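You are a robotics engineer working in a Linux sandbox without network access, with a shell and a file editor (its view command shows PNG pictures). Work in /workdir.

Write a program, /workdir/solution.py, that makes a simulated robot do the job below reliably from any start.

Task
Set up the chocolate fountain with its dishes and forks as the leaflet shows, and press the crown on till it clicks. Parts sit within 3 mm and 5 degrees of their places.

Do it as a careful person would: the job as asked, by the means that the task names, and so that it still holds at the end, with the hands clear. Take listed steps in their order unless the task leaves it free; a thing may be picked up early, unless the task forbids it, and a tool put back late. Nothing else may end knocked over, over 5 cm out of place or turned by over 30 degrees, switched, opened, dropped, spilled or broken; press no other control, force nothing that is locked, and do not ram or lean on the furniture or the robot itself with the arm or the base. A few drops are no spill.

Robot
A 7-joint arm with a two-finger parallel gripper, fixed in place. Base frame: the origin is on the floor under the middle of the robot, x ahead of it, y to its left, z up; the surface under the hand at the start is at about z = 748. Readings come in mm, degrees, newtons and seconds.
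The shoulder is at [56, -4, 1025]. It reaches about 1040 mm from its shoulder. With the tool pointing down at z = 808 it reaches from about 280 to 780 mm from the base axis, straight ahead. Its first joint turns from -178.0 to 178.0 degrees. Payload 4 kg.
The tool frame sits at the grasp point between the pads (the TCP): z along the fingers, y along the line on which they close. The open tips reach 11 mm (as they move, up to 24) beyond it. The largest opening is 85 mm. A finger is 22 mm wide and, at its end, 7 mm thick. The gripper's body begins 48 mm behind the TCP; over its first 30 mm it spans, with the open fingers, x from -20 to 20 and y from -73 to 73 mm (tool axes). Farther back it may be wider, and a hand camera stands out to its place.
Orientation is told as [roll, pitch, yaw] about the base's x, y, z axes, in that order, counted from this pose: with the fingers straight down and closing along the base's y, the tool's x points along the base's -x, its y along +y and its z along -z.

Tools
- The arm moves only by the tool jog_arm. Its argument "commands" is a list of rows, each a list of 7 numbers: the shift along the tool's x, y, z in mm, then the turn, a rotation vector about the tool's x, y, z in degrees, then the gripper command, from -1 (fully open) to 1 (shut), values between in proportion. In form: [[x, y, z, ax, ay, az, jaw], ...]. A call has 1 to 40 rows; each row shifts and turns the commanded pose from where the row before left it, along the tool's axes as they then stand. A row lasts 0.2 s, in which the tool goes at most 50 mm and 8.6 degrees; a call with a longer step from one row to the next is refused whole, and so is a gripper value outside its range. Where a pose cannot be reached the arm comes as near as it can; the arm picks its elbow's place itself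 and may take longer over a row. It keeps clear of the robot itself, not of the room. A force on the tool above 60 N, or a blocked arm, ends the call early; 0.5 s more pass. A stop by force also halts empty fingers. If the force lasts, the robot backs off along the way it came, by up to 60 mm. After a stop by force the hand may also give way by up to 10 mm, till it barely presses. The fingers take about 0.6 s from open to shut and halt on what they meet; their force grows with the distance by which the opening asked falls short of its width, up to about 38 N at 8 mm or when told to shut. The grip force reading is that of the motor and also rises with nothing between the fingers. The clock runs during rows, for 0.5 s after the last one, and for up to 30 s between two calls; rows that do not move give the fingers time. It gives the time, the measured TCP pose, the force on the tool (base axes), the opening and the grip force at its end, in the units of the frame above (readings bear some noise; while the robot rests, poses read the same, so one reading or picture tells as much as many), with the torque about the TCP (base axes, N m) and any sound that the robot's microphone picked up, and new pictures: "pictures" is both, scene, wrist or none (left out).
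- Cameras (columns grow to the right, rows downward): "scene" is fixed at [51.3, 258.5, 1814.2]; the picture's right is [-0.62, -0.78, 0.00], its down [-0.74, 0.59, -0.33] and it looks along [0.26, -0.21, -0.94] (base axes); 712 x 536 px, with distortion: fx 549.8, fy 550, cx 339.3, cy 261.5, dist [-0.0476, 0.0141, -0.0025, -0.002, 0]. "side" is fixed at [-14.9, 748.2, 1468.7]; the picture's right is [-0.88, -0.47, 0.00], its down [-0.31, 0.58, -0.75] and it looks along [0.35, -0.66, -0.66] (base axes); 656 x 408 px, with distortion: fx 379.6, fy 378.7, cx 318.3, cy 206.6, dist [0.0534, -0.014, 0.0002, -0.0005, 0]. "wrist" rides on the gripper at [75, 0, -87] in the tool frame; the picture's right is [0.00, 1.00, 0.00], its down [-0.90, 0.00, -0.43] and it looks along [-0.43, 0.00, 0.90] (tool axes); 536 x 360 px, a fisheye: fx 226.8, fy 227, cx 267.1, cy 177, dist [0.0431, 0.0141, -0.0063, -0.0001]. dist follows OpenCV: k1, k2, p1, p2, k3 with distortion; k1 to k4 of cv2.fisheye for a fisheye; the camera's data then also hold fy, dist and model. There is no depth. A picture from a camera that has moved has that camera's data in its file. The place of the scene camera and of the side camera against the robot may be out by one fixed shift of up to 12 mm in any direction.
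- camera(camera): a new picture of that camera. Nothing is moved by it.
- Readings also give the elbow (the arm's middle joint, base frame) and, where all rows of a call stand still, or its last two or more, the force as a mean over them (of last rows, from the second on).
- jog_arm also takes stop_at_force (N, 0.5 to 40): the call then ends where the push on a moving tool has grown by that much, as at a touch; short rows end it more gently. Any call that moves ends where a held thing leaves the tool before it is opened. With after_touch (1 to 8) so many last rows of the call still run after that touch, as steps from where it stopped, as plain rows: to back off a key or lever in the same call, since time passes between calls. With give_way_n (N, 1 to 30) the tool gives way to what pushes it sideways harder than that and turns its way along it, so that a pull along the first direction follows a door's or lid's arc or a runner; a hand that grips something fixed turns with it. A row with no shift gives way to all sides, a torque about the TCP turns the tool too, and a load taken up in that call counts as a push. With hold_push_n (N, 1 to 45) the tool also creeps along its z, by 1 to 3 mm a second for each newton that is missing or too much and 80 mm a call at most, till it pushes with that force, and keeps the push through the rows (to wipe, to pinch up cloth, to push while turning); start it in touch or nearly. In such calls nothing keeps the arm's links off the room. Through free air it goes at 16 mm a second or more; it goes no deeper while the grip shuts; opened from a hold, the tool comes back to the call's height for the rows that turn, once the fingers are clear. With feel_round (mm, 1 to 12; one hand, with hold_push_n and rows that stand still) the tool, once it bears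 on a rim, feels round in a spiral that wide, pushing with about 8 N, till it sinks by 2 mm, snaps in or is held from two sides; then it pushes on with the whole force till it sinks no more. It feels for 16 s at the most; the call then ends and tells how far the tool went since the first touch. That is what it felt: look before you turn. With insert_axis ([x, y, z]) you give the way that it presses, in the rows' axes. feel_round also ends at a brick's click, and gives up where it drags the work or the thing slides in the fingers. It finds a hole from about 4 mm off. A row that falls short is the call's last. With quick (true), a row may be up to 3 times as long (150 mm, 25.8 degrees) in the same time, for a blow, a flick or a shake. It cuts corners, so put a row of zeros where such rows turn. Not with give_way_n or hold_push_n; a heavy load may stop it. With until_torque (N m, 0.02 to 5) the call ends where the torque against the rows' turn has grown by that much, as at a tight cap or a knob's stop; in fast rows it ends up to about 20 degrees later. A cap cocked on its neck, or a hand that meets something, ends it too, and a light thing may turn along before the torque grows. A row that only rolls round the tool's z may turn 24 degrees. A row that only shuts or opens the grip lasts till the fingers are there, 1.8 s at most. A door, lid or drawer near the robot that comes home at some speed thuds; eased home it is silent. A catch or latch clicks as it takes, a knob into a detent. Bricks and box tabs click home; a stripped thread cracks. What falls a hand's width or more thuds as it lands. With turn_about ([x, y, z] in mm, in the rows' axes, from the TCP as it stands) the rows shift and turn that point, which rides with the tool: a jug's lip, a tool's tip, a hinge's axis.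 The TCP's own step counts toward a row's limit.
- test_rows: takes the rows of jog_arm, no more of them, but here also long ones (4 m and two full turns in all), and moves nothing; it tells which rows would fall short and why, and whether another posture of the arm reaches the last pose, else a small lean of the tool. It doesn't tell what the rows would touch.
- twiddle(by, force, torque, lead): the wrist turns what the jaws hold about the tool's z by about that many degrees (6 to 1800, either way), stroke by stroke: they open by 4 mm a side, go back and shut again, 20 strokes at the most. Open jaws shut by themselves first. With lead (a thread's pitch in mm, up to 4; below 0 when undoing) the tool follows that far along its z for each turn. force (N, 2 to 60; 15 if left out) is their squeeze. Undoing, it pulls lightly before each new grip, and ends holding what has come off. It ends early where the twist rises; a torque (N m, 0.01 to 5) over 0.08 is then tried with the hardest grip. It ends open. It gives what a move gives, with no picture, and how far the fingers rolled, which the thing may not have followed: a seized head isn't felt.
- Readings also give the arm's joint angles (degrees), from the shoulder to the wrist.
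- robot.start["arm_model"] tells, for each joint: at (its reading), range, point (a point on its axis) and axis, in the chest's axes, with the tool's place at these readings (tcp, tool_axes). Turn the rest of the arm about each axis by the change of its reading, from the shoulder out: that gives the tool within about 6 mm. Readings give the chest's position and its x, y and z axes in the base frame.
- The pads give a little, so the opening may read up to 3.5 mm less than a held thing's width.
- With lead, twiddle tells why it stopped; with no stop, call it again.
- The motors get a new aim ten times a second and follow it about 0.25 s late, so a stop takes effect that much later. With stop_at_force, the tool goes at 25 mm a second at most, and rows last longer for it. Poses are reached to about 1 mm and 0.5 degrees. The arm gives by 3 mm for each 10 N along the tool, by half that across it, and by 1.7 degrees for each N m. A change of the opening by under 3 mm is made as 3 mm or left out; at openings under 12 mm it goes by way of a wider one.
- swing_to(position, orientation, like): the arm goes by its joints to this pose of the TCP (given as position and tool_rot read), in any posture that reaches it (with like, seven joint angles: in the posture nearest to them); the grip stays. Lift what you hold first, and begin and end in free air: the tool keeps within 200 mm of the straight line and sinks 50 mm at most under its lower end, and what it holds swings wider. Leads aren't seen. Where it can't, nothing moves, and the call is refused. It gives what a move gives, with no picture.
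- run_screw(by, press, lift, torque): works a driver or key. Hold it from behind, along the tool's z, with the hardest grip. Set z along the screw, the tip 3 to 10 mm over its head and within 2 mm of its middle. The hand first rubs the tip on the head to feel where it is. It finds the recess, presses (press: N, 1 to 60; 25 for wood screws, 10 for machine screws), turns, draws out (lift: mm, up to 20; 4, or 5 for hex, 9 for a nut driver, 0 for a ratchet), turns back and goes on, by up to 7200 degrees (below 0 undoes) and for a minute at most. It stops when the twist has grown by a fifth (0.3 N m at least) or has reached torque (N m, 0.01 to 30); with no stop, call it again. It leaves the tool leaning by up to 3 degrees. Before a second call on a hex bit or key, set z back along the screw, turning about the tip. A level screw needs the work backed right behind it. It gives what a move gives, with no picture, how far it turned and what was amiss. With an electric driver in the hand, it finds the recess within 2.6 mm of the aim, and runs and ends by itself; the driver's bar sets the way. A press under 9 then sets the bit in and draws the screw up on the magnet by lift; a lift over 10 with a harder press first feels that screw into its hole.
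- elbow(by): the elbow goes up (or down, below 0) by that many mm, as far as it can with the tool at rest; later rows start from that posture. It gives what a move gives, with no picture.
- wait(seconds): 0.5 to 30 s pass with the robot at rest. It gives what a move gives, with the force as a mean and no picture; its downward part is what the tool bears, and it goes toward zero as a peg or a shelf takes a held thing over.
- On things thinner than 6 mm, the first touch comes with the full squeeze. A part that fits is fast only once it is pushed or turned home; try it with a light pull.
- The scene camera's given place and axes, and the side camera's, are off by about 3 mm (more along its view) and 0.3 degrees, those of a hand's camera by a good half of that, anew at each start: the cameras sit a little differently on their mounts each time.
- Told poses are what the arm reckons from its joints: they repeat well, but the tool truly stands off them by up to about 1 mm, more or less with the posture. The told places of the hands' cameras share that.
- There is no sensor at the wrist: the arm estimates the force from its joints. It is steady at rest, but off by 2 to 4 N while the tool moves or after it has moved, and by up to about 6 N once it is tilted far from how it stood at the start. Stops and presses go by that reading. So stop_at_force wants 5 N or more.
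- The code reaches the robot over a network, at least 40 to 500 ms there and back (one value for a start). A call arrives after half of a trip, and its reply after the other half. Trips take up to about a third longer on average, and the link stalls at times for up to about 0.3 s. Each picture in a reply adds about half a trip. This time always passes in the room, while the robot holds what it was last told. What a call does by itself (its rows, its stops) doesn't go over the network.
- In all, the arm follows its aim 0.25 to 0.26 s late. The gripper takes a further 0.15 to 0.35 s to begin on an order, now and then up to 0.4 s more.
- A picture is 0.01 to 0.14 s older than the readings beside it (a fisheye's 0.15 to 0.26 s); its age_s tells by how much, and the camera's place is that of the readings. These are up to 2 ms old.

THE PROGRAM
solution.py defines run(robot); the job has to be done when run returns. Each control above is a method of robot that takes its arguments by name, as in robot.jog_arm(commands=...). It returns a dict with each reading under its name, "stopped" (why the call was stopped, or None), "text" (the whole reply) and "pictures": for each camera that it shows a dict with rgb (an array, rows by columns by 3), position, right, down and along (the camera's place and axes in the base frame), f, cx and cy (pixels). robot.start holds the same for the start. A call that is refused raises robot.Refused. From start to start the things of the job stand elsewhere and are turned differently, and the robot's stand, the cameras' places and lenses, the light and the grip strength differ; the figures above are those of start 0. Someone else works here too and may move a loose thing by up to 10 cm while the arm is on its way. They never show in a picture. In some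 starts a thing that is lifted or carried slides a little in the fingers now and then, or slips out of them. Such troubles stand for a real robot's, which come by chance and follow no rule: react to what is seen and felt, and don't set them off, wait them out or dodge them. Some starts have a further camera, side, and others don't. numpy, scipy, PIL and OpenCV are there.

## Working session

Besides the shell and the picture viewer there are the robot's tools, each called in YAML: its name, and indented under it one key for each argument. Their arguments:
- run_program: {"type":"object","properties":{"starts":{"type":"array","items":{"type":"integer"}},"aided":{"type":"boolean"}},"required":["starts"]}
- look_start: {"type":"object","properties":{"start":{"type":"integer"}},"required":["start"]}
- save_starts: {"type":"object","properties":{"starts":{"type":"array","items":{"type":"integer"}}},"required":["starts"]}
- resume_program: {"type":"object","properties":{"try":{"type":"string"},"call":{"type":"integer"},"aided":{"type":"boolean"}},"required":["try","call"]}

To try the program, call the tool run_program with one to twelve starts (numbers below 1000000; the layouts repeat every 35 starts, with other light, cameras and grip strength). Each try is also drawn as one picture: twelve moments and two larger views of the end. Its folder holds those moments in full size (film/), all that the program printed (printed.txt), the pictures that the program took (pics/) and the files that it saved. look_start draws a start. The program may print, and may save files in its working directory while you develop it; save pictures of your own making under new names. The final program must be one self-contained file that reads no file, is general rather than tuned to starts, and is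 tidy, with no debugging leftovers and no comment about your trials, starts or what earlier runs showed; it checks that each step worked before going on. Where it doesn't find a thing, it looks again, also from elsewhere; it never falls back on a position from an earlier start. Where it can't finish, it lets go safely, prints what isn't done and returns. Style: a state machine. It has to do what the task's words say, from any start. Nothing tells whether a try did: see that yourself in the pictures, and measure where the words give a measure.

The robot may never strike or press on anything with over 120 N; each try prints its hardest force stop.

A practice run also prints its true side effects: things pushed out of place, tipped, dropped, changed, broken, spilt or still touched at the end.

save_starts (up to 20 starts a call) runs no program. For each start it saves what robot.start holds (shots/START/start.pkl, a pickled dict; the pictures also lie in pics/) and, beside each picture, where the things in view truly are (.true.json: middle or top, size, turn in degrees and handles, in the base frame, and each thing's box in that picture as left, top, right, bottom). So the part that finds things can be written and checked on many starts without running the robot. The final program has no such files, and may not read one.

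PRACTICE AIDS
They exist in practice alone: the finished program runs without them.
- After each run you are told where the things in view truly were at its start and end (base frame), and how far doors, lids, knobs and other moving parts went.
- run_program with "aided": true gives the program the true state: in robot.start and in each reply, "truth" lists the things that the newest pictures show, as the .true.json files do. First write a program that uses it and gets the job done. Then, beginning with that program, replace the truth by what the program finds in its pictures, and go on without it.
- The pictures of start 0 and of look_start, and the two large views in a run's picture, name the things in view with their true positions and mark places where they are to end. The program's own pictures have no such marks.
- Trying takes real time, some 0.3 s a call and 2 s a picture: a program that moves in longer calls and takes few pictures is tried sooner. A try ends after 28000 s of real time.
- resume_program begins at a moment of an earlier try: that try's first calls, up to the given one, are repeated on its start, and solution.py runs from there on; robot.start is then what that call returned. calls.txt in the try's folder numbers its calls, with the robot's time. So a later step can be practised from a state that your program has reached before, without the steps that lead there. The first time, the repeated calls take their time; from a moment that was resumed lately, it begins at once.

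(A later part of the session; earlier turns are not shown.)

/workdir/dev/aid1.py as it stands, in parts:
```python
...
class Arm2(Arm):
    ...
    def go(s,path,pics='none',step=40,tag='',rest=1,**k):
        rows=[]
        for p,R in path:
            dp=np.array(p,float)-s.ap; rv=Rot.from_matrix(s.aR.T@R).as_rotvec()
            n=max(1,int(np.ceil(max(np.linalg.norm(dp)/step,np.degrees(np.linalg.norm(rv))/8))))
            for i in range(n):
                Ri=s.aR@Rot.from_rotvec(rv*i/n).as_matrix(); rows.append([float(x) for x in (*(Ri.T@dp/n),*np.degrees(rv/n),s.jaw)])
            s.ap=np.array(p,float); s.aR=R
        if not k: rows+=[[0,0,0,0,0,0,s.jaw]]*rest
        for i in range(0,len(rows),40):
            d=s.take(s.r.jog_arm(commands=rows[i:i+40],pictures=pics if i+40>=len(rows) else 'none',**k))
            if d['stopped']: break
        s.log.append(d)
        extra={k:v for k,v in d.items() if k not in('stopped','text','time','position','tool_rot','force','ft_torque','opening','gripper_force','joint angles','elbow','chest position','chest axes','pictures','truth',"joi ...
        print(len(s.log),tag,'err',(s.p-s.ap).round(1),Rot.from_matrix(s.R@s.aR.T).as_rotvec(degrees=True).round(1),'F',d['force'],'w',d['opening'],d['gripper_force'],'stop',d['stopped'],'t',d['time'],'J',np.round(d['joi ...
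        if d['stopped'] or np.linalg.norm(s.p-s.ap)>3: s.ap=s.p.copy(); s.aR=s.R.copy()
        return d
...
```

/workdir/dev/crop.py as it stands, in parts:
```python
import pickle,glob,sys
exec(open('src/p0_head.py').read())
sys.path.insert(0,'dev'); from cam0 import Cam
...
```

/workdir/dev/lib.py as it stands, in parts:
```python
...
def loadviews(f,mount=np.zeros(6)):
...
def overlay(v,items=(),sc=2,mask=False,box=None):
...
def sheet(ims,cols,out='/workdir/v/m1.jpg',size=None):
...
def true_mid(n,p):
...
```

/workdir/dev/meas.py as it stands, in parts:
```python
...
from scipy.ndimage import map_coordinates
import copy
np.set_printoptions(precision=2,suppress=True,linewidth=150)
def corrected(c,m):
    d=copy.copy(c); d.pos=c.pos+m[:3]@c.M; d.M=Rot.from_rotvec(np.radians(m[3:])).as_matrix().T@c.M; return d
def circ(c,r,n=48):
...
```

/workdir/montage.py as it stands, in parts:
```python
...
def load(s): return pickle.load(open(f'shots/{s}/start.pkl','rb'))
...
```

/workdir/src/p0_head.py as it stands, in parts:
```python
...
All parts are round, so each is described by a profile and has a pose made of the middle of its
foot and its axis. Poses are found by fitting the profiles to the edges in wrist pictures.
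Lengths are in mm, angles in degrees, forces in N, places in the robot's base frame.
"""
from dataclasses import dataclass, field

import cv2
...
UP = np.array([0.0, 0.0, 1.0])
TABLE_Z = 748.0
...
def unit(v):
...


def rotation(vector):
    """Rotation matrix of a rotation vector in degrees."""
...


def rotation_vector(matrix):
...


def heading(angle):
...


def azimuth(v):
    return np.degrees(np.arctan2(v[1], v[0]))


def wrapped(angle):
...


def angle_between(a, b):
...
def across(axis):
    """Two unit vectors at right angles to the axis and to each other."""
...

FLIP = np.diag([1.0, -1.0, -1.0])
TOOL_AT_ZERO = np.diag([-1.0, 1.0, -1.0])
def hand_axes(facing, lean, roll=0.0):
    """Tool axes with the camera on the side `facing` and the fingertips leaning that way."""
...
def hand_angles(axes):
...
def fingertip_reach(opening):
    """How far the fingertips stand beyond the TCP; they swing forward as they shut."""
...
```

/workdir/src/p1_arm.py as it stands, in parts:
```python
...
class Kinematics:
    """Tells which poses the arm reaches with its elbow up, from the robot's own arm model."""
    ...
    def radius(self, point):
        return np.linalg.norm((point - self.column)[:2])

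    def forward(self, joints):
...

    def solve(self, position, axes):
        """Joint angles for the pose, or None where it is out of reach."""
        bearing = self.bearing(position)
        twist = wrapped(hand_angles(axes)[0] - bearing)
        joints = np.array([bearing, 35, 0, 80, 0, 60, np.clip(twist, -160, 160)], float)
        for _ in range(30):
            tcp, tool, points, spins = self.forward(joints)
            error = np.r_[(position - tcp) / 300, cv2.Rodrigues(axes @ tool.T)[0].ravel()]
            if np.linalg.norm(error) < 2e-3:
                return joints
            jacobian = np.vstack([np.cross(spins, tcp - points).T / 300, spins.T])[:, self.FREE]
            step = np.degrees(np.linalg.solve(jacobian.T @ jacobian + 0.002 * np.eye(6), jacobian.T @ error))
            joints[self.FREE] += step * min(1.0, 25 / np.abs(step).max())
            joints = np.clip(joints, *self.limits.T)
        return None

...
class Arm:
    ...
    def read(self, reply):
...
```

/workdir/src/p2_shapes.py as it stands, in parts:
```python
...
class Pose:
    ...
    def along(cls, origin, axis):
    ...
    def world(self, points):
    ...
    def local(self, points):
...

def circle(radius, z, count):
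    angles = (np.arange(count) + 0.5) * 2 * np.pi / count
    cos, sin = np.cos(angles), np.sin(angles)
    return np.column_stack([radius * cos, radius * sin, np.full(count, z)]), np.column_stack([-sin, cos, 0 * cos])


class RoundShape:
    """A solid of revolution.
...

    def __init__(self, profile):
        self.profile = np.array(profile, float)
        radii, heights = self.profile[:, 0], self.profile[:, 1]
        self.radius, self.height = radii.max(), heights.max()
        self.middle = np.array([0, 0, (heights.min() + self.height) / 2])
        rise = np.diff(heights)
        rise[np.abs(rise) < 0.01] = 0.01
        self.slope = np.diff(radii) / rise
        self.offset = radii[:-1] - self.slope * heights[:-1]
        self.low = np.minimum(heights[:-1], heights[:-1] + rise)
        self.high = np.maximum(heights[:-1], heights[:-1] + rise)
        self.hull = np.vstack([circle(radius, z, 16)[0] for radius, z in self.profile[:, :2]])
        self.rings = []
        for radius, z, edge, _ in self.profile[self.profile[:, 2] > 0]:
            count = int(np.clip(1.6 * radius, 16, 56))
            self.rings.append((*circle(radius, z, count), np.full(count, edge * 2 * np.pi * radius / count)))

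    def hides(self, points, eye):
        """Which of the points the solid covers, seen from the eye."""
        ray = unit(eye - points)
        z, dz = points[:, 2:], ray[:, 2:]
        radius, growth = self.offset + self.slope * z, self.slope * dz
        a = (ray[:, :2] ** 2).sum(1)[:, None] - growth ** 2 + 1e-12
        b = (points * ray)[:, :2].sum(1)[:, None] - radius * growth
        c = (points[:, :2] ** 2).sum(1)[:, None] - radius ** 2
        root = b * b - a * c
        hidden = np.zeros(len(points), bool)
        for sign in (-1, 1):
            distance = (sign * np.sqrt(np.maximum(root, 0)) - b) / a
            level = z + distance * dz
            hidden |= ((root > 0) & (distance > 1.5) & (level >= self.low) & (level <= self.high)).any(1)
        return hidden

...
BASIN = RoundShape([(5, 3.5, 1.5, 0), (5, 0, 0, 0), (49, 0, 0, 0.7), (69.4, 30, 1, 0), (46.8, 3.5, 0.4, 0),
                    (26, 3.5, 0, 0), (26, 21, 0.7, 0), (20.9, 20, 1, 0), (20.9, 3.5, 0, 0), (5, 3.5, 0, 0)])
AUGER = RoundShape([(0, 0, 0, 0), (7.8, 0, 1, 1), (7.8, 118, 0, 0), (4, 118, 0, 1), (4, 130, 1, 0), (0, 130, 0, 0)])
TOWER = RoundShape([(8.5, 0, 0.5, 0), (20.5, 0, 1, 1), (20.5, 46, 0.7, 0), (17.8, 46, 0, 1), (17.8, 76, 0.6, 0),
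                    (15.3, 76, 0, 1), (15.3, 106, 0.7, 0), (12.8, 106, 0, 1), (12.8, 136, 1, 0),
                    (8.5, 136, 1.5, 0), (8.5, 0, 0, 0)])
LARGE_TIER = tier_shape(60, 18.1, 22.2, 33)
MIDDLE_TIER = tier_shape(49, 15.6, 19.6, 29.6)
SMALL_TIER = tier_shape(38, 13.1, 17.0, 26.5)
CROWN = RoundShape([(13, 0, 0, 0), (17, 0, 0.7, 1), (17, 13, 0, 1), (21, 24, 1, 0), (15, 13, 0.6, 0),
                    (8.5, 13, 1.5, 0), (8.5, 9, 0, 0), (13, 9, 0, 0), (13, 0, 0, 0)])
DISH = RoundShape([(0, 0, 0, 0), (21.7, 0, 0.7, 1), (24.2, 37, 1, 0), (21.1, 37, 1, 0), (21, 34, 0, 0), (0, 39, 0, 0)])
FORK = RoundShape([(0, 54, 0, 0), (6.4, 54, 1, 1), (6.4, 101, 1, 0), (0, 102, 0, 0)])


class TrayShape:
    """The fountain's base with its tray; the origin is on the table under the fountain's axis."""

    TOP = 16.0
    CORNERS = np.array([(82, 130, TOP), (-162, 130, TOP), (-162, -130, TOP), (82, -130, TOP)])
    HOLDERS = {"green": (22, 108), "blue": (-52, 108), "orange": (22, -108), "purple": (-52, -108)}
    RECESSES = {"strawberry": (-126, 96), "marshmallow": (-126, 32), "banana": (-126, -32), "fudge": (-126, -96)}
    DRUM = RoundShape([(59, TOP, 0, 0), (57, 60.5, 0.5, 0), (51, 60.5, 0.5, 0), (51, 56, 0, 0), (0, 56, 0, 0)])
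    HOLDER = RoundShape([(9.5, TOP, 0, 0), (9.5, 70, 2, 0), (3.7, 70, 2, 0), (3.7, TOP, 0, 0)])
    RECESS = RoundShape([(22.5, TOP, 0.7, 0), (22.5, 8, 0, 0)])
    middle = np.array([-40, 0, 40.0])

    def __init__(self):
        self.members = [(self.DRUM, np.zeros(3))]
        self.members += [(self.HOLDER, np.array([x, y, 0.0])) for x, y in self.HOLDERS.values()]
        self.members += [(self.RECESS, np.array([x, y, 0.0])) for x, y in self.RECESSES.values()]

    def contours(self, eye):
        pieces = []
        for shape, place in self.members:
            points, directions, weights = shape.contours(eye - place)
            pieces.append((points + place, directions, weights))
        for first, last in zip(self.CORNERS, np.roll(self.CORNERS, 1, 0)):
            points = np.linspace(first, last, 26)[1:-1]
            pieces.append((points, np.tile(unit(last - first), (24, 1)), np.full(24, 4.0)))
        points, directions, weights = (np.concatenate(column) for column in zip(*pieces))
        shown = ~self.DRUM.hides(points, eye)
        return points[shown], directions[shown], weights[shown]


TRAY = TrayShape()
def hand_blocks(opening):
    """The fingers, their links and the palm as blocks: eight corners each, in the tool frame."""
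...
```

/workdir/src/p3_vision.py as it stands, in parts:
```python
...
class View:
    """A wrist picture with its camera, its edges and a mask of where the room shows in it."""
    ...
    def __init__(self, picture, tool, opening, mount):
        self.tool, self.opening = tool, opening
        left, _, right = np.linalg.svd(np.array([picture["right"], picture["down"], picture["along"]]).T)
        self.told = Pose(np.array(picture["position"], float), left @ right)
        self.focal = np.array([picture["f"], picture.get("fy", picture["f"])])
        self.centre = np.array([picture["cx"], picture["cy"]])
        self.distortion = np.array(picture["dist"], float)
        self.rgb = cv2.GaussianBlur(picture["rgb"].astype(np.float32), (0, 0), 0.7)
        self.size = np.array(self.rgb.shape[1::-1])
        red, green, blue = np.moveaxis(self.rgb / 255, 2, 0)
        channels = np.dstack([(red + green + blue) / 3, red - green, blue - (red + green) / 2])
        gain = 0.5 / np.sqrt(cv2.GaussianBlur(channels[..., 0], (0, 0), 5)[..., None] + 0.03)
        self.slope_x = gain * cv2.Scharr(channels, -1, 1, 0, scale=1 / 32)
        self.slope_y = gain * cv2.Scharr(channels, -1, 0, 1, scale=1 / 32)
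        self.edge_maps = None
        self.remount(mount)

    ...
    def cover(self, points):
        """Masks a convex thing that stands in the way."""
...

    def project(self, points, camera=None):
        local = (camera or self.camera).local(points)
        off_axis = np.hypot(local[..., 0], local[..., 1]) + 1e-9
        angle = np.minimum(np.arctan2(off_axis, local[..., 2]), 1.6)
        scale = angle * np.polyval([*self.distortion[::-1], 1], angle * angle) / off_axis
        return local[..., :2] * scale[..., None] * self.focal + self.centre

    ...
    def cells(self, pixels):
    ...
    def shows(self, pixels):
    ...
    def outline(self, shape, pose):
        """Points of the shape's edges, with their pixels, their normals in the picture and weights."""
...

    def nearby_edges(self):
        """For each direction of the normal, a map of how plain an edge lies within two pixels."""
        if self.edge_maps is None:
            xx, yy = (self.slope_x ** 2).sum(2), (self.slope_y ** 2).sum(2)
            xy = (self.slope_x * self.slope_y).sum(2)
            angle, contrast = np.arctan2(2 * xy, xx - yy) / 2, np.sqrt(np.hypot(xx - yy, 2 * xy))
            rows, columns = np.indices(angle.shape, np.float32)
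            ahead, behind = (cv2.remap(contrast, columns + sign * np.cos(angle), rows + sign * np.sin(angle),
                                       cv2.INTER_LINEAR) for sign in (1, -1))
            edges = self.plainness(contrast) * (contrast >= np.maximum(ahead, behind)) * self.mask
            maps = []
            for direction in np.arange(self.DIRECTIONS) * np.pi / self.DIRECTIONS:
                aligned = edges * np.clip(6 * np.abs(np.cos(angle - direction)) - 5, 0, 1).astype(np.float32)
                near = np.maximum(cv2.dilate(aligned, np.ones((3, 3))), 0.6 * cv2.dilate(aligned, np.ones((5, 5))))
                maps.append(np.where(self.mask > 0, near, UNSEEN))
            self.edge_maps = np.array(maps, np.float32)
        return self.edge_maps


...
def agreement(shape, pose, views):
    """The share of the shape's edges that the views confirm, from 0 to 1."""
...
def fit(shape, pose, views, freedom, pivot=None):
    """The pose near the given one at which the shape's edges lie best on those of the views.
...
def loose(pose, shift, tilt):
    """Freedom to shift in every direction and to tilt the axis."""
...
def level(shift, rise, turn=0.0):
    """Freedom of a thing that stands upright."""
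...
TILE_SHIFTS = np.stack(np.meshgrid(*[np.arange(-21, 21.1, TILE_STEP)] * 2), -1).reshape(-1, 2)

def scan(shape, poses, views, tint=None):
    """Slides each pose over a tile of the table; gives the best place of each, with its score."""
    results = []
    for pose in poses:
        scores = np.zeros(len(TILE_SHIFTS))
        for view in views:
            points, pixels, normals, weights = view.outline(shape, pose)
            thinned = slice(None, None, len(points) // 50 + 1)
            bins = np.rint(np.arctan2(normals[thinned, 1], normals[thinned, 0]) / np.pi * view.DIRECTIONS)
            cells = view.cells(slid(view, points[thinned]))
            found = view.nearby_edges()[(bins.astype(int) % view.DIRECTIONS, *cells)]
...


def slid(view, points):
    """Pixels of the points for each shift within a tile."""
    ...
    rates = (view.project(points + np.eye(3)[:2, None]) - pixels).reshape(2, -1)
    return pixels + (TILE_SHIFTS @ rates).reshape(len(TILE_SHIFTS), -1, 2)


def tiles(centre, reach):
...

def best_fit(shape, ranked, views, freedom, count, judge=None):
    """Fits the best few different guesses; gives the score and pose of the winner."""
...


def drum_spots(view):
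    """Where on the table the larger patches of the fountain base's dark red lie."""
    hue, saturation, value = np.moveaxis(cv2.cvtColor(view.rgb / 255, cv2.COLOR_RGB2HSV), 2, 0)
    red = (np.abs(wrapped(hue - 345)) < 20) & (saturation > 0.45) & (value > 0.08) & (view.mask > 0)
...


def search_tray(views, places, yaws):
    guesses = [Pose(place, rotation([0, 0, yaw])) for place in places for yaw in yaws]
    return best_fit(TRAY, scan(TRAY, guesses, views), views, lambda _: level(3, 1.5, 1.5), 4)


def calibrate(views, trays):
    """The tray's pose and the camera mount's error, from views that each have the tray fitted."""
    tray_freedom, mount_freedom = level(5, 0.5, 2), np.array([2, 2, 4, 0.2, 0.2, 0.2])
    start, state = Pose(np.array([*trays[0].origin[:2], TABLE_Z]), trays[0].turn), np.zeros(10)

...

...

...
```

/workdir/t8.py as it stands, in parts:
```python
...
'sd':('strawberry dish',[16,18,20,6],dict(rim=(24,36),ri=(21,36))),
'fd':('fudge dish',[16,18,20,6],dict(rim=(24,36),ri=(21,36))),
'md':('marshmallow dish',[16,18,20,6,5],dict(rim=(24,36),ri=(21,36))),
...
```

```bash
cd /workdir; python - <<'EOF'
s=open('src/p2_shapes.py').read()
a=s.index('TOWER = '); b=s.index('LARGE_TIER = ')
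s=s[:a]+'''TOWER = RoundShape([(8.5, 0, 0.5, 0), (20.5, 0, 1, 1), (20.5, 47, 0.7, 0), (17.8, 47, 0, 1), (17.8, 77, 0.6, 0),
                    (15.3, 77, 0, 1), (15.3, 107, 0.7, 0), (12.8, 107, 0, 1), (12.8, 137, 1, 0),
                    (8.5, 137, 1.5, 0), (8.5, 0, 0, 0)])
'''+s[b:]
s=s.replace("FORK = RoundShape([(0, 54, 0, 0), (6.4, 54, 1, 1), (6.4, 101, 1, 0), (0, 102, 0, 0)])","FORK = RoundShape([(1.5, 0, 0, 0), (1.5, 54, 0, 0), (6.4, 54, 1, 1), (6.4, 101, 1, 0), (0, 102, 0, 0)])")
s=s.replace('''    def hides(self, points, eye):''','''    def skin(self, index):
        """Points and outward normals on the surface between a corner and the next."""
        (r1, z1), (r2, z2) = self.profile[index:index + 2, :2]
        shares = (0.5,) if np.hypot(r2 - r1, z2 - z1) < 8 else (0.3, 0.65)
        points = np.vstack([circle(r1 + share * (r2 - r1), z1 + share * (z2 - z1), 12)[0] for share in shares])
        return points, unit((z2 - z1) * unit(points * [1, 1, 0]) - (r2 - r1) * UP)

    def resting(self, place, support, tilt, direction):
        """The pose with its middle over the place and its lowest point on the support."""
        pose = Pose.along(np.zeros(3), rotation(tilt * heading(direction + 90)) @ UP)
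        x, y, _ = place - pose.world(self.middle)
        return Pose(np.array([x, y, support - pose.world(self.hull)[:, 2].min()]), pose.turn)

    def hides(self, points, eye):''')
s+='''
# ---------------------------------------------------------------- the parts

@dataclass(frozen=True)
class Tint:
    """A range of colours: hue in degrees, saturation and brightness from 0 to 1."""
    hue: float
    hue_spread: float
    saturation: tuple
    brightness: tuple = (0.1, 1.0)

    def likeness(self, hsv):
        def within(value, low, high, margin):
            return np.clip(1 + np.minimum(value - low, high - value) / margin, 0, 1)

        return (within(wrapped(hsv[..., 0] - self.hue), -self.hue_spread, self.hue_spread, 0.5 * self.hue_spread)
                * within(hsv[..., 1], *self.saturation, 0.08) * within(hsv[..., 2], *self.brightness, 0.1))


@dataclass(eq=False)
class Part:
    name: str
    shape: RoundShape
    tints: dict
    seat: tuple
    entry: float
    grip_height: float
    grip_width: float
    leans: tuple
    resting_tilt: float = 0.0

    def __post_init__(self):
        self.patches = [(tint, *self.shape.skin(index)) for index, tint in self.tints.items()]


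STEEL = Tint(0, 180, (0, 0.4), (0, 1))
DISH_TINTS = {"fudge": (Tint(24, 9, (0.3, 1)), Tint(33, 7, (0.45, 0.88), (0.25, 1))),
              "banana": (Tint(52, 14, (0.3, 1)), Tint(58, 22, (0.08, 0.4), (0.5, 1))),
              "marshmallow": (Tint(-25, 35, (0.1, 0.45), (0.3, 1)), Tint(0, 180, (0, 0.14), (0.5, 1))),
              "strawberry": (Tint(0, 11, (0.4, 1)), Tint(1, 9, (0.65, 1)))}
FORK_TINTS = {"green": Tint(130, 28, (0.28, 1)), "blue": Tint(218, 13, (0.4, 1)),
              "orange": Tint(25, 11, (0.5, 1), (0.5, 1)), "purple": Tint(266, 22, (0.28, 1))}

PARTS = [
    Part("basin", BASIN, {3: STEEL}, (0, 0, 56), 80, 10, 52, (30, 15, 42)),
    Part("auger", AUGER, {1: Tint(0, 180, (0, 0.25), (0.4, 1))}, (0, 0, 60), 80, 100, 15, (15, 0, 35)),
    Part("tower", TOWER, {3: STEEL, 7: STEEL}, (0, 0, 60), 192, 111, 25.3, (15, 0, 35)),
    Part("large tier", LARGE_TIER, {0: STEEL}, (0, 0, 90), 198, 24, 44.5, (35, 32, 45), 9),
    Part("middle tier", MIDDLE_TIER, {0: STEEL}, (0, 0, 123), 198, 21, 39, (28, 15, 42), 9),
    Part("small tier", SMALL_TIER, {0: STEEL}, (0, 0, 156), 198, 18, 33.8, (25, 5, 40), 9),
    Part("crown", CROWN, {3: STEEL}, (0, 0, 189), 198, 6, 39, (15, -30, 40), 23),
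    *(Part(f"{food} dish", DISH, {1: wall, 2: wall, 4: filling}, (*TRAY.RECESSES[food], 8), 17, 18, 48,
           (10, -35, 50), 22) for food, (wall, filling) in DISH_TINTS.items()),
    *(Part(f"{colour} fork", FORK, {2: tint}, (*TRAY.HOLDERS[colour], 16), 71, 74, 12.8, (10, -10, 30))
      for colour, tint in FORK_TINTS.items()),
]

'''
open('src/p2_shapes.py','w').write(s)
s=open('src/p3_vision.py').read()
s=s.replace("        self.edge_maps = None\n","        self.hsv = cv2.cvtColor(self.rgb / 255, cv2.COLOR_RGB2HSV)\n        self.edge_maps, self.tint_maps = None, {}\n")
s=s.replace("    def nearby_edges(self):",'''    def tinted(self, tint):
        if tint not in self.tint_maps:
            self.tint_maps[tint] = np.where(self.mask > 0, tint.likeness(self.hsv), 0.6)
        return self.tint_maps[tint]

    def nearby_edges(self):''')
a=s.index('def scan('); b=s.index('def slid(')
s=s[:a]+'''def edge_scores(shape, pose, view):
    """How well the shape's edges are confirmed for each shift within a tile."""
    points, _, normals, weights = (column[::shape.thinning] for column in view.outline(shape, pose))
    bins = np.rint(np.arctan2(normals[:, 1], normals[:, 0]) / np.pi * view.DIRECTIONS).astype(int)
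    return view.nearby_edges()[(bins % view.DIRECTIONS, *view.cells(slid(view, points)))] @ weights / weights.sum()


def colouring(part, pose, view, locate):
    """From 0.2 to 1: how much the picture has the part's colours where they should be."""
    found, total = 0.01, 0.01
    for tint, points, normals in part.patches:
        facing = (unit(pose.local(view.camera.origin) - points) * normals).sum(1)
        shown = facing > 0.05
        found = found + view.tinted(tint)[view.cells(locate(view, pose.world(points[shown])))] @ facing[shown]
        total += facing[shown].sum()
    return np.clip(1.4 * found / total, 0.2, 1)


def likeness(part, pose, views):
    """How sure it is that the part is in this pose, from its edges and its colours."""
    return agreement(part.shape, pose, views) * np.mean([colouring(part, pose, view, View.project) for view in views])


def best_shift(pose, scores):
    return scores.max(), Pose(pose.origin + [*TILE_SHIFTS[scores.argmax()], 0], pose.turn)


'''+s[b:]
s=s.replace("reshape(len(TILE_SHIFTS), -1, 2)","reshape(len(TILE_SHIFTS), len(points), 2)")
a=s.index('def best_fit('); b=s.index('def drum_spots(')
s=s[:a]+'''def distinct(shape, guesses, count):
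    """The best few of the scored poses that differ from each other."""
    chosen = []
    for _, pose in sorted(guesses, key=lambda guess: -guess[0]):
        twins = [other for other in chosen if np.linalg.norm(pose.world(shape.middle) - other.world(shape.middle)) < 14]
        if len(twins) < 3 and all(np.abs(pose.turn - other.turn).max() > 0.15 for other in twins):
            chosen.append(pose)
            if len(chosen) == count:
                break
    return chosen


def clearest(views, point, count):
    """The views that show the point best."""
    def drawback(view):
        pixel = view.project(point)
        hidden = 1 - view.shows(pixel + 18 * circle(1, 0, 8)[0][:, :2]).mean()
        return np.linalg.norm(point - view.camera.origin) + 0.8 * np.linalg.norm(pixel - view.centre) + 600 * hidden

    return sorted(views, key=drawback)[:count]


def standing(part):
    """(support, tilt, direction) of a part that stands on the table or a mat, or leans over a mat's edge."""
    stances = [(TABLE_Z, 0, 0), (TABLE_Z + 13, 0, 0)]
    if part.resting_tilt:
        stances += [(TABLE_Z, part.resting_tilt, direction) for direction in range(0, 360, 45)]
    return stances


def fallen(part):
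    """(support, tilt, direction) of a part that has fallen over."""
    slender = part.shape.height > 2 * part.shape.radius
    stances = [] if slender else [(TABLE_Z + 7, 180, 0)]
    if part.shape.height > part.shape.radius:
        stances += [(TABLE_Z + 7, 88, direction) for direction in range(0, 360, 8 if slender else 20)]
    return stances


def search_parts(parts, views, places, stances, tries=6):
    """Looks for parts of one shape round the places; gives the best score and pose for each."""
    shape, guesses, results = parts[0].shape, {part: [] for part in parts}, {}
    for place in places:
        near = clearest(views, place + shape.middle, 2)
        for stance in stances:
            pose = shape.resting(place, *stance)
            edges = [edge_scores(shape, pose, view) for view in near]
            for part in parts:
                scores = np.mean([edge * colouring(part, pose, view, slid) for edge, view in zip(edges, near)], 0)
                guesses[part].append(best_shift(pose, scores))
    for part in parts:
        fits = []
        for guess in distinct(shape, guesses[part], tries):
            near = clearest(views, guess.world(shape.middle), 3)
            pose = fit(shape, guess, near, loose(guess, 3, 6 if shape.height < 50 else 2.5))
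            fits.append((likeness(part, pose, near), pose))
        results[part] = max(fits, key=lambda result: result[0])
        results[part,'all'] = fits
    return results


'''+s[b:]
s=s.replace("np.moveaxis(cv2.cvtColor(view.rgb / 255, cv2.COLOR_RGB2HSV), 2, 0)","np.moveaxis(view.hsv, 2, 0)")
a=s.index('def search_tray('); b=s.index('def calibrate(')
s=s[:a]+'''def search_tray(views, places, yaws):
    poses = [Pose(place, rotation([0, 0, yaw])) for place in places for yaw in yaws]
    guesses = [best_shift(pose, sum(edge_scores(TRAY, pose, view) for view in views)) for pose in poses]
    fits = [fit(TRAY, guess, views, level(3, 2, 1.5)) for guess in distinct(TRAY, guesses, 3)]
    return max([(agreement(TRAY, pose, views), pose) for pose in fits] + [(0, None)], key=lambda result: result[0])


'''+s[b:]
open('src/p3_vision.py','w').write(s)
s=open('src/p2_shapes.py').read()
s=s.replace("        self.rings = []\n","        self.thinning = 2 if self.radius > 15 else 1\n        self.rings = []\n").replace("    middle = np.array([-40, 0, 40.0])\n","    middle = np.array([-40, 0, 40.0])\n    thinning = 5\n")
open('src/p2_shapes.py','w').write(s)
EOF
cat >> dev/lib.py <<'EOF'
def tname(part,T):
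    w=part.name.split(); return [n for n in T if all(x in n for x in w)][0]
EOF
cat > dev/t6.py <<'EOF'
exec(open('/workdir/dev/lib.py').read())
cv2.setNumThreads(1)
M=pickle.load(open('dev/mounts.pkl','rb'))
def one(f):
    m,o,R=M[f]; V=loadviews(f,m); T={}
    for v in V: T.update(v.truth)
    V=V[3:]; tray=Pose(o,R); t0=time.time(); out=f[9:16]
    places=[tray.world([x,y,0]) for x in np.arange(-240,130,45.) for y in np.arange(-500,501,45.)]
    groups={}
    for p in PARTS: groups.setdefault(id(p.shape),[]).append(p)
    for g in groups.values():
        r=search_parts(g,V,places,standing(g[0]))
        for p in g:
            n=tname(p,T); c=np.array(T[n]['centre']); e=[np.linalg.norm(true_mid(n,q)-c) for s,q in r[p,'all']]
            good=max([s for (s,q),d in zip(r[p,'all'],e) if d<4 and abs(q.tilt-T[n]['tilt'])<6]+[0]); bad=max([s for (s,q),d in zip(r[p,'all'],e) if d>=10]+[0])
            out+=f' {good*100:2.0f}/{bad*100:2.0f}'+('!' if bad>good else ' ')
    return out+f' {time.time()-t0:.0f}s'
from multiprocessing import Pool
print('       '+''.join(f' {p.name[:6]:6s}' for p in PARTS))
for o in Pool(2).imap(one,M): print(o)
EOF
OMP_NUM_THREADS=1 OPENBLAS_NUM_THREADS=1 python dev/t6.py
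```

```text
        basin  auger  tower  large  middle small  crown  fudge  banana marshm strawb green  blue f orange purple
start0/ 64/21  49/37  56/27  64/34  63/31  60/33  59/39  58/21  65/13  74/15  73/ 0  63/33  68/20  70/31  63/21  35s
start12 56/19  40/29  43/25  52/30  49/26  43/22  44/40   0/10! 46/15  64/ 0  53/ 0  54/19  56/12   0/14! 54/22  32s
start31 55/17  47/26  53/22  59/38  46/32  54/25  61/40  42/27  57/42  67/13  68/ 0  57/26  54/26  55/15  58/27  33s
start5/ 57/23   0/28! 59/25  63/35   0/31! 56/28  60/47  59/10   0/17! 78/15  70/ 0  60/16  65/30   0/30! 60/12  33s
start37 64/27  58/44  54/29  68/32  64/35  60/35  62/46  50/20  69/15  72/32  74/ 0  66/ 9  67/26  73/41  57/22  32s
start38 52/19  37/23  50/21  56/31  58/28  51/28  57/39  41/12  48/26  62/29  44/ 4  55/35  58/27   0/24! 53/ 5  33s
start41 57/19   0/35! 41/26  56/29  55/29  50/24  58/40  38/12  54/26  63/27  56/18  60/21  60/21   0/24! 51/22  31s
start52 56/20  42/21  51/24  61/33  58/30  53/29  60/34  43/14   0/17! 69/13  47/19  53/11  52/27  72/41  52/22  30s
start55 56/18  41/20  50/24  61/29  55/28  51/24  49/40  55/14  72/ 0  60/28  74/13  55/33  61/10  69/28  58/21  32s
start62 60/22   0/22! 50/23  64/33  63/32  58/32  61/43  48/31  73/ 0  71/16  72/ 0  58/29  66/31   0/24! 64/31  32s
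start64 58/23  41/34  50/28  62/34  60/31  52/27  59/39  46/37  70/17  66/29  55/26  61/22  58/28  72/25  55/18  31s
start68 55/20  50/35  44/21  45/29  46/28  48/23  46/43  45/12  50/13  60/28  59/42  52/14  60/23  63/23  59/13  30s
```

```bash
cd /workdir; cat > dev/t7.py <<'EOF'
exec(open('/workdir/dev/lib.py').read())
M=pickle.load(open('dev/mounts.pkl','rb')); P={p.name:p for p in PARTS}; ims=[]
for key,name in [('start12','fudge dish'),('start12','orange fork'),('start5/','auger'),('start5/','middle tier'),('start41','auger'),('start62','orange fork')]:
    f=[k for k in M if key in k][0]; m,o,R=M[f]; V=loadviews(f,m); T={}
    for v in V: T.update(v.truth)
    V=V[3:]; tray=Pose(o,R); p=P[name]; c=np.array(T[tname(p,T)]['centre'])
    places=[tray.world([x,y,0]) for x in np.arange(-240,130,45.) for y in np.arange(-500,501,45.)]
    G=[]
    for place in places:
        near=clearest(V,place+p.shape.middle,2)
        for st in standing(p):
            pose=p.shape.resting(place,*st); G.append(best_shift(pose,np.mean([edge_scores(p.shape,pose,v)*colouring(p,pose,v,slid) for v in near],0)))
    G.sort(key=lambda g:-g[0]); d=[np.linalg.norm((g[1].world(p.shape.middle)-c)[:2]) for g in G]; i=[k for k in range(len(G)) if d[k]<9]
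    print(key,name,'rank',i[:3],[round(float(G[k][0]),2) for k in i[:3]],'top',[(round(float(s),2),*tray.local(q.origin).round().astype(int).tolist()) for s,q in G[:5]],tray.local(c).round())
    for v in clearest(V,c*[1,1,0]+748*UP+p.shape.middle,2): ims.append(overlay(v,[(p.shape,G[i[0]][1])] if i else [],sc=3,box=(v.project(c),50)))
sheet(ims,6)
EOF
python dev/t7.py
```

```text
start12 fudge dish rank [0, 1, 2] [0.72, 0.72, 0.7] top [(0.72, -142, -257, 8), (0.72, -135, -264, 0), (0.7, -135, -253, 8), (0.7, -133, -266, 13), (0.68, -147, -264, 8)] [-135. -268.   32.]
start12 orange fork rank [0, 6] [0.4, 0.33] top [(0.4, -43, -198, 0), (0.38, -135, -281, 0), (0.37, -133, -277, 13), (0.35, -137, -279, 13), (0.34, -124, -322, 0)] [ -35. -201.   66.]
start5/ auger rank [0, 1] [0.43, 0.43] top [(0.43, 54, -311, 0), (0.43, 54, -311, 13), (0.41, 24, 107, 0), (0.41, 58, -288, 0), (0.41, 137, 44, 13)] [  56. -303.   77.]
start5/ middle tier rank [] [] top [(0.56, 28, 361, 13), (0.54, 28, 365, 7), (0.54, 30, 361, 7), (0.54, 26, 366, 7), (0.53, 30, 364, 7)] [-128.  378.   27.]
start41 auger rank [23] [0.34] top [(0.49, 62, -292, 0), (0.45, 62, -292, 13), (0.43, 62, -213, 13), (0.39, 137, -127, 13), (0.38, -34, -399, 0)] [  60. -301.   77.]
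start62 orange fork rank [0, 8] [0.44, 0.3] top [(0.44, -43, -198, 0), (0.41, -128, -322, 0), (0.35, -128, -322, 13), (0.33, -187, -455, 0), (0.32, -161, -159, 0)] [ -36. -200.   66.]
```

View /workdir/v/m1.jpg

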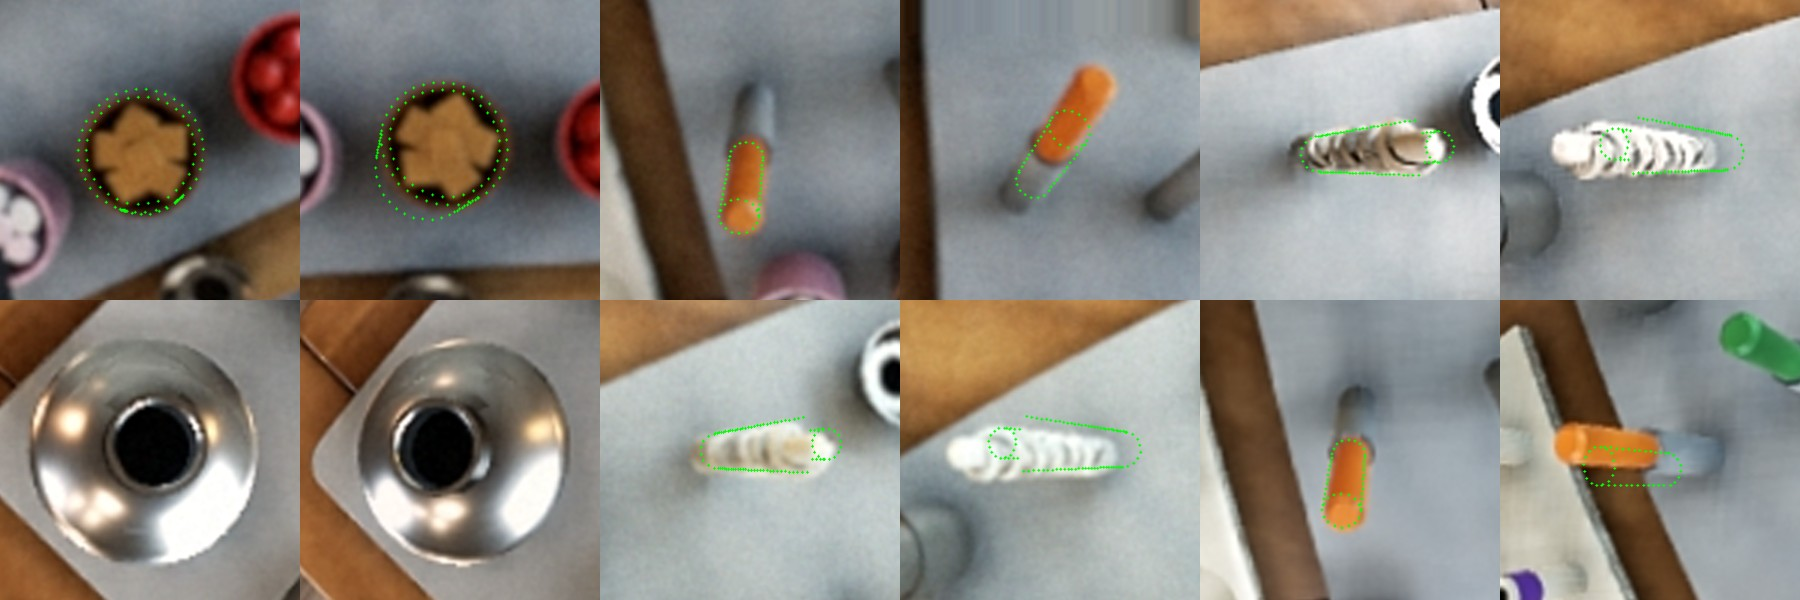

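```bash
cd /workdir; python - <<'EOF'
s=open('src/p3_vision.py').read()
s=s.replace("if len(twins) < 3 and all(np.abs(pose.turn - other.turn).max() > 0.15 for other in twins):","if len(twins) < 5 and all(np.abs(pose.turn - other.turn).max() > 0.12 or abs(pose.origin[2] - other.origin[2]) > 5\n                                  for other in twins):")
s=s.replace("stances, tries=6)","stances, tries=8)")
s=s.replace("guesses[part].append(best_shift(pose, scores))","guesses[part].append(best_shift(pose, scores * (1.06 if pose.tilt < 1 else 1)))")
open('src/p3_vision.py','w').write(s)
s=open('dev/t6.py').read()
s=s.replace("places=[tray.world([x,y,0]) for x in np.arange(-240,130,45.) for y in np.arange(-500,501,45.)]","places=[p for p in tiles(tray.origin*[1,1,0]+748*UP,600) if -260<tray.local(p)[0]<140 and abs(tray.local(p)[1])<520]")
s=s.replace("standing(g[0]))","standing(g[0])+(fallen(g[0]) if 'dish' in g[0].name and ('start5/' in f or 'start52' in f) else []))")
open('dev/t6.py','w').write(s)
EOF
OMP_NUM_THREADS=1 OPENBLAS_NUM_THREADS=1 python dev/t6.py
```

```text
        basin  auger  tower  large  middle small  crown  fudge  banana marshm strawb green  blue f orange purple
start0/ 64/23  49/37  56/30  64/33  63/34  60/32  58/39  58/21  65/12  75/ 0  73/39  63/28  68/38  70/32  63/22  31s
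start12 56/17  40/28  43/25  52/30  49/26  43/21  45/40  41/ 0  46/12  64/22  53/11  55/20  57/27  66/36  54/20  32s
start31 55/23  47/29  53/34  60/27  46/27  54/27  61/40  42/25  57/42  67/14  67/13  57/33  53/27  55/18  57/32  33s
start5/ 57/24  44/24  59/36  63/35  60/31  57/27  60/47  59/36  64/17  78/31  70/15  59/41  65/16  72/30  59/38  47s
start37 64/29  57/44  54/29  68/31  64/36  60/38  62/45  50/32  69/14  72/39  74/12  66/ 8  67/36  73/38  56/34  31s
start38 52/19  37/33  50/24  56/31  58/27  51/29  57/39  41/ 0  48/16  62/27  45/10  55/35  58/32  62/33  53/29  31s
start41 57/21  39/35  42/23  51/27  55/28  50/24  58/41  38/ 0  54/17  63/19  56/14  59/ 8  60/24  58/24  51/34  30s
start52 56/23  43/26  51/32  60/33  58/31  53/30  61/37  44/27  55/37  69/21  47/21  54/32  51/27  73/41  52/34  43s
start55 57/19  40/21  50/26  61/28  55/28  51/25  48/40  55/15  72/15  60/34  74/13  55/32  61/34  69/30  58/39  29s
start62 60/22  48/23  50/32  63/33  64/32  58/31  61/45  48/33  73/23  71/14  72/47  57/37  66/30  58/25  64/31  36s
start64 58/23  42/25  50/33  62/33  60/31  52/26  58/39  46/32  70/21  66/15  55/17  61/35  57/25  72/33  56/25  33s
start68 55/20  51/42  44/22  45/29  47/27  48/24  43/43  44/12  50/10  60/ 0  59/ 9  52/20  59/21  62/24  59/15  34s
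```

```bash
cd /workdir; python - <<'EOF'
s=open('src/p0_head.py').read()
s=s.replace("from dataclasses import dataclass, field\n","import copy\nfrom dataclasses import dataclass, field\nfrom enum import Enum, auto\n")
s=s.replace('''FLIP = np.diag''','''@dataclass
class Pose:
    origin: np.ndarray
    turn: np.ndarray = field(default_factory=lambda: np.eye(3))

    @classmethod
    def along(cls, origin, axis):
        return cls(origin, np.column_stack([*across(axis), axis]))

    @property
    def axis(self):
        return self.turn[:, 2]

    @property
    def tilt(self):
        return angle_between(self.axis, UP)

    def world(self, points):
        return self.origin + np.asarray(points, float) @ self.turn.T

    def local(self, points):
        return (points - self.origin) @ self.turn

    def carrying(self, inner):
        return Pose(self.world(inner.origin), self.turn @ inner.turn)

    def relative(self, outer):
        return Pose(self.local(outer.origin), self.turn.T @ outer.turn)

    def shifted(self, shift):
        return Pose(self.origin + shift, self.turn)

    def at_height(self, z):
        return self.shifted((z - self.origin[2]) * UP)

    def moved(self, twist, pivot):
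        """Shifted by twist[:3] and turned about the pivot by twist[3:]."""
        turn = rotation(twist[3:])
        return Pose(pivot + twist[:3] + turn @ (self.origin - pivot), turn @ self.turn)


FLIP = np.diag''')
s=s.replace("def azimuth(v):",'''def flat_distance(a, b):
    return np.linalg.norm((a - b)[:2])


def azimuth(v):''')
open('src/p0_head.py','w').write(s)

s=open('src/p2_shapes.py').read()
a=s.index('@dataclass\nclass Pose'); b=s.index('def circle(')
s=s[:a]+s[b:]
s=s.replace('''        self.thinning =''','''        section = np.ones((2 * int(self.height + 2 * self.MARGIN), 2 * int(self.radius + self.MARGIN)), np.uint8)
        cv2.fillPoly(section, [np.rint(2 * (self.profile[:, :2] + [0, self.MARGIN])).astype(np.int32)], 0)
        self.distances = cv2.distanceTransform(section, cv2.DIST_L2, 5) / 2
        self.thinning =''')
s=s.replace('''    def __init__(self, profile):''','''    MARGIN = 50

    def __init__(self, profile):''')
s=s.replace('''    def skin(self, index):''','''    def distance(self, points):
        """How near the points come to the solid, up to about MARGIN."""
        cells = np.column_stack([points[:, 2] + self.MARGIN, np.hypot(points[:, 0], points[:, 1])])
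        rows, columns = np.clip(np.rint(2 * cells).astype(int), 0, np.array(self.distances.shape) - 1).T
        return self.distances[rows, columns].min()

    def skin(self, index):''')
s=s.replace("DRUM = RoundShape([(59, TOP, 0, 0), (57, 60.5, 0.5, 0), (51, 60.5, 0.5, 0), (51, 56, 0, 0), (0, 56, 0, 0)])",
"DRUM = RoundShape([(0, TOP, 0, 0), (64, TOP, 0, 0), (57, 60.5, 0.4, 0), (51.2, 60.5, 0.5, 0), (51.2, 56, 0, 0),\n                       (4, 56, 0, 0), (4, 76, 0, 0), (0, 76, 0, 0)])")
s=s.replace("\n\nclass TrayShape:","FORK_STAND = RoundShape([(0, -3, 0, 0), (8.5, -3, 0, 0), (8.5, 54, 0, 0), (0, 54, 0, 0)])\n\n\nclass TrayShape:").replace("(0, 102, 0, 0)])\n\nFORK_STAND","(0, 102, 0, 0)])\nFORK_STAND")
s=s.replace('''

# ---------------------------------------------------------------- the parts''','''

def hand_points(opening):
    """Points all over the hand, the wrist and the camera, in the tool frame."""
    camera = np.array([(x, y, z) for y in (-23, 23) for x, z in ((55, -66), (100, -72), (100, -120), (55, -120))])
    points = [circle(46, z, 24)[0] for z in range(-110, -260, -14)]
    for block in [*hand_blocks(opening), camera]:
        near, far = block[:4], block[4:]
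        rim = [np.linspace(a, b, int(np.linalg.norm(a - b) / 9) + 2) for a, b in zip(near, np.roll(near, 1, 0))]
        points += [np.vstack(rim) + share * (far[0] - near[0]) for share in (0, 0.25, 0.5, 0.75, 1)]
    return np.vstack(points)


# ---------------------------------------------------------------- the parts''')
a=s.index('@dataclass(eq=False)'); b=s.index('STEEL = ')
s=s[:a]+'''@dataclass(eq=False)
class Part:
    name: str
    shape: RoundShape
    tints: dict                # colour of the surface that begins at each of these profile corners
    seat: tuple                # where its foot ends, in the tray's frame
    entry: float               # height of its foot when it starts onto its seat
    grip_band: tuple           # the pads stay above the first height and bear round the second
    grip_width: float
    leans: tuple               # the hand's lean against its axis: best, least, most
    resting_tilt: float = 0.0  # how it leans when it lies over a mat's edge
    stands_free: bool = True
    centred_on: str = None

    def __post_init__(self):
        self.patches = [(tint, *self.shape.skin(index)) for index, tint in self.tints.items()]

    @property
    def in_fountain(self):
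        return self.seat[:2] == (0, 0)

    def hold(self, lean):
        """Its pose in the tool frame when it is gripped with the hand at this lean."""
        x = -np.clip(lean / 6, -6, 6)
        height = self.grip_band[0] + (11 - abs(x)) * abs(np.sin(np.radians(lean)))
        turn = hand_axes(0, lean).T
        return Pose(np.array([x, 0, fingertip_reach(self.grip_width)]) - height * turn[:, 2], turn)


'''+s[b:]
a=s.index('PARTS = [')
s=s[:a]+'''PARTS = [
    Part("basin", BASIN, {3: STEEL}, (0, 0, 56), 78, (6, 15), 52, (30, 15, 40)),
    Part("auger", AUGER, {1: Tint(0, 180, (0, 0.25), (0.4, 1))}, (0, 0, 60), 80, (96, 110), 15, (10, -10, 65),
         stands_free=False),
    Part("tower", TOWER, {3: STEEL, 7: STEEL}, (0, 0, 60), 192, (110, 124), 25.3, (15, -10, 35), centred_on="basin"),
    Part("large tier", LARGE_TIER, {0: STEEL}, (0, 0, 90), 198, (20.5, 28), 44.5, (35, 35, 45), 9, centred_on="tower"),
    Part("middle tier", MIDDLE_TIER, {0: STEEL}, (0, 0, 123), 198, (17.5, 25), 39, (25, 15, 45), 9, centred_on="tower"),
    Part("small tier", SMALL_TIER, {0: STEEL}, (0, 0, 156), 198, (14.5, 22), 33.8, (25, 5, 45), 9, centred_on="tower"),
    Part("crown", CROWN, {3: STEEL}, (0, 0, 189), 198, (5, 23), 39, (10, -30, 40), 23, centred_on="tower"),
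    *(Part(f"{food} dish", DISH, {1: wall, 2: wall, 4: filling}, (*TRAY.RECESSES[food], 8), 17, (16, 35), 48,
           (5, -35, 35), 22) for food, (wall, filling) in DISH_TINTS.items()),
    *(Part(f"{colour} fork", FORK, {2: tint}, (*TRAY.HOLDERS[colour], 16), 71, (70, 86), 12.8, (5, -10, 65),
           stands_free=False) for colour, tint in FORK_TINTS.items()),
]
PART_NAMED = {part.name: part for part in PARTS}

'''
open('src/p2_shapes.py','w').write(s)

s=open('src/p3_vision.py').read()
s=s.replace('''    def project(self, points, camera=None):''','''    def behind(self, solids):
        """This view with the solids masked, for looking at what lies round them."""
        view = copy.copy(self)
        view.mask, view.edge_maps, view.tint_maps = self.mask.copy(), None, {}
        for shape, pose in solids:
            view.cover(pose.world(shape.hull))
        return view

    def project(self, points, camera=None):''')
s=s.replace("return scores.max(), Pose(pose.origin + [*TILE_SHIFTS[scores.argmax()], 0], pose.turn)","return scores.max(), pose.shifted([*TILE_SHIFTS[scores.argmax()], 0])")
a=s.index('def search_parts('); b=s.index('def drum_spots(')
s=s[:a]+'''def measure(part, guess, views):
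    """Fits the part near the guess, upright if it is nearly so; gives how sure that is, and the pose."""
    shape = part.shape
    pose = fit(shape, guess, views, loose(guess, 3, 6 if shape.height < 50 else 2.5))
    score = likeness(part, pose, views)
    if pose.tilt < 8:
        upright = fit(shape, Pose(pose.world(shape.middle) - shape.middle), views, level(1, 1.5))
        upright_score = likeness(part, upright, views)
        if upright_score > score - 0.04:
            return upright_score, upright
    return score, pose


def scan_parts(parts, views, places, stances):
    """Scored guesses for parts of one shape, over a tile round each place."""
    shape, guesses = parts[0].shape, {part: [] for part in parts}
    for place in places:
        near = clearest(views, place + shape.middle, 2)
        for stance in stances:
            pose = shape.resting(place, *stance)
            edges = [edge_scores(shape, pose, view) for view in near]
            for part in parts:
                scores = np.mean([edge * colouring(part, pose, view, slid) for edge, view in zip(edges, near)], 0)
                guesses[part].append(best_shift(pose, scores * (1.06 if pose.tilt < 1 else 1)))
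    return guesses


def pick_out(part, guesses, views, possible):
    """The score and pose of the best of the guesses that are possible."""
    ranked = sorted(guesses, key=lambda guess: -guess[0])[:150]
    fits = [measure(part, guess, clearest(views, guess.world(part.shape.middle), 3))
            for guess in distinct(part.shape, [guess for guess in ranked if possible(part, guess[1])], 8)]
    return max([(0, None)] + [result for result in fits if possible(part, result[1])], key=lambda result: result[0])


def measure_held(part, hold, view):
    """The part's pose in the tool frame, allowing that it has slid or swung between the pads."""
    def attempt(guess, along, sideways, swing):
        turn = view.tool.turn
        pose = view.tool.carrying(guess)
        freedom = np.array([[*(along * pose.axis), 0, 0, 0], [*(sideways * np.cross(pose.axis, turn[:, 1])), 0, 0, 0],
                            [*(0.4 * turn[:, 1]), 0, 0, 0], [0, 0, 0, *(swing * turn[:, 1])],
                            [0, 0, 0, *(0.2 * swing * np.cross(pose.axis, turn[:, 1]))]])
        pose = fit(part.shape, pose, [view], freedom, pivot)
        return agreement(part.shape, pose, [view]), view.tool.relative(pose)

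    pivot = part.grip_band[1] * UP
    steady = attempt(hold, 0.7, 0.5, 0.4 if part.shape.height > 50 else 1)
    guesses = [hold.moved(np.r_[-slide * hold.axis, 0, swing, 0], hold.world(pivot))
               for slide in (0, 5, 10, 16) for swing in (0, -7, 7, -18, 18)]
    loosened = [attempt(guess, 2.5, 1.5, 3.5) for guess in guesses]

    def merit(result):
        score, pose = result
        return score - 0.002 * (np.linalg.norm(pose.world(pivot) - hold.world(pivot)) + angle_between(pose.axis, hold.axis))

    best = max(loosened, key=merit)
    return best if merit(best) > steady[0] + 0.05 else steady


'''+s[b:]
open('src/p3_vision.py','w').write(s)
EOF
python - <<'EOF'
s=open('/workdir/src/p1_arm.py').read()
a=s.index('    def solve(self')
s=s[:a]+'''    def solve(self, pose):
        """Joint angles for the tool's pose, or None where it is out of reach."""
        joints = np.array([self.bearing(pose.origin), 35, 0, 80, 0, 60, np.clip(self.twist(pose), -160, 160)], float)
        for _ in range(30):
            tcp, tool, points, spins = self.forward(joints)
            error = np.r_[(pose.origin - tcp) / 300, cv2.Rodrigues(pose.turn @ tool.T)[0].ravel()]
            if np.linalg.norm(error) < 2e-3:
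                return joints
            jacobian = np.vstack([np.cross(spins, tcp - points).T / 300, spins.T])[:, self.FREE]
            step = np.degrees(np.linalg.solve(jacobian.T @ jacobian + 0.002 * np.eye(6), jacobian.T @ error))
            joints[self.FREE] += step * min(1.0, 25 / np.abs(step).max())
            joints = np.clip(joints, *self.limits.T)
        return None

    def reaches(self, *poses):
        return all(self.solve(pose) is not None for pose in poses)

    def arc(self, start, end):
        """Poses from start to end that go round the arm's column and never wind the wrist up."""
        first, last = (np.array([self.bearing(pose.origin), self.radius(pose.origin), pose.origin[2],
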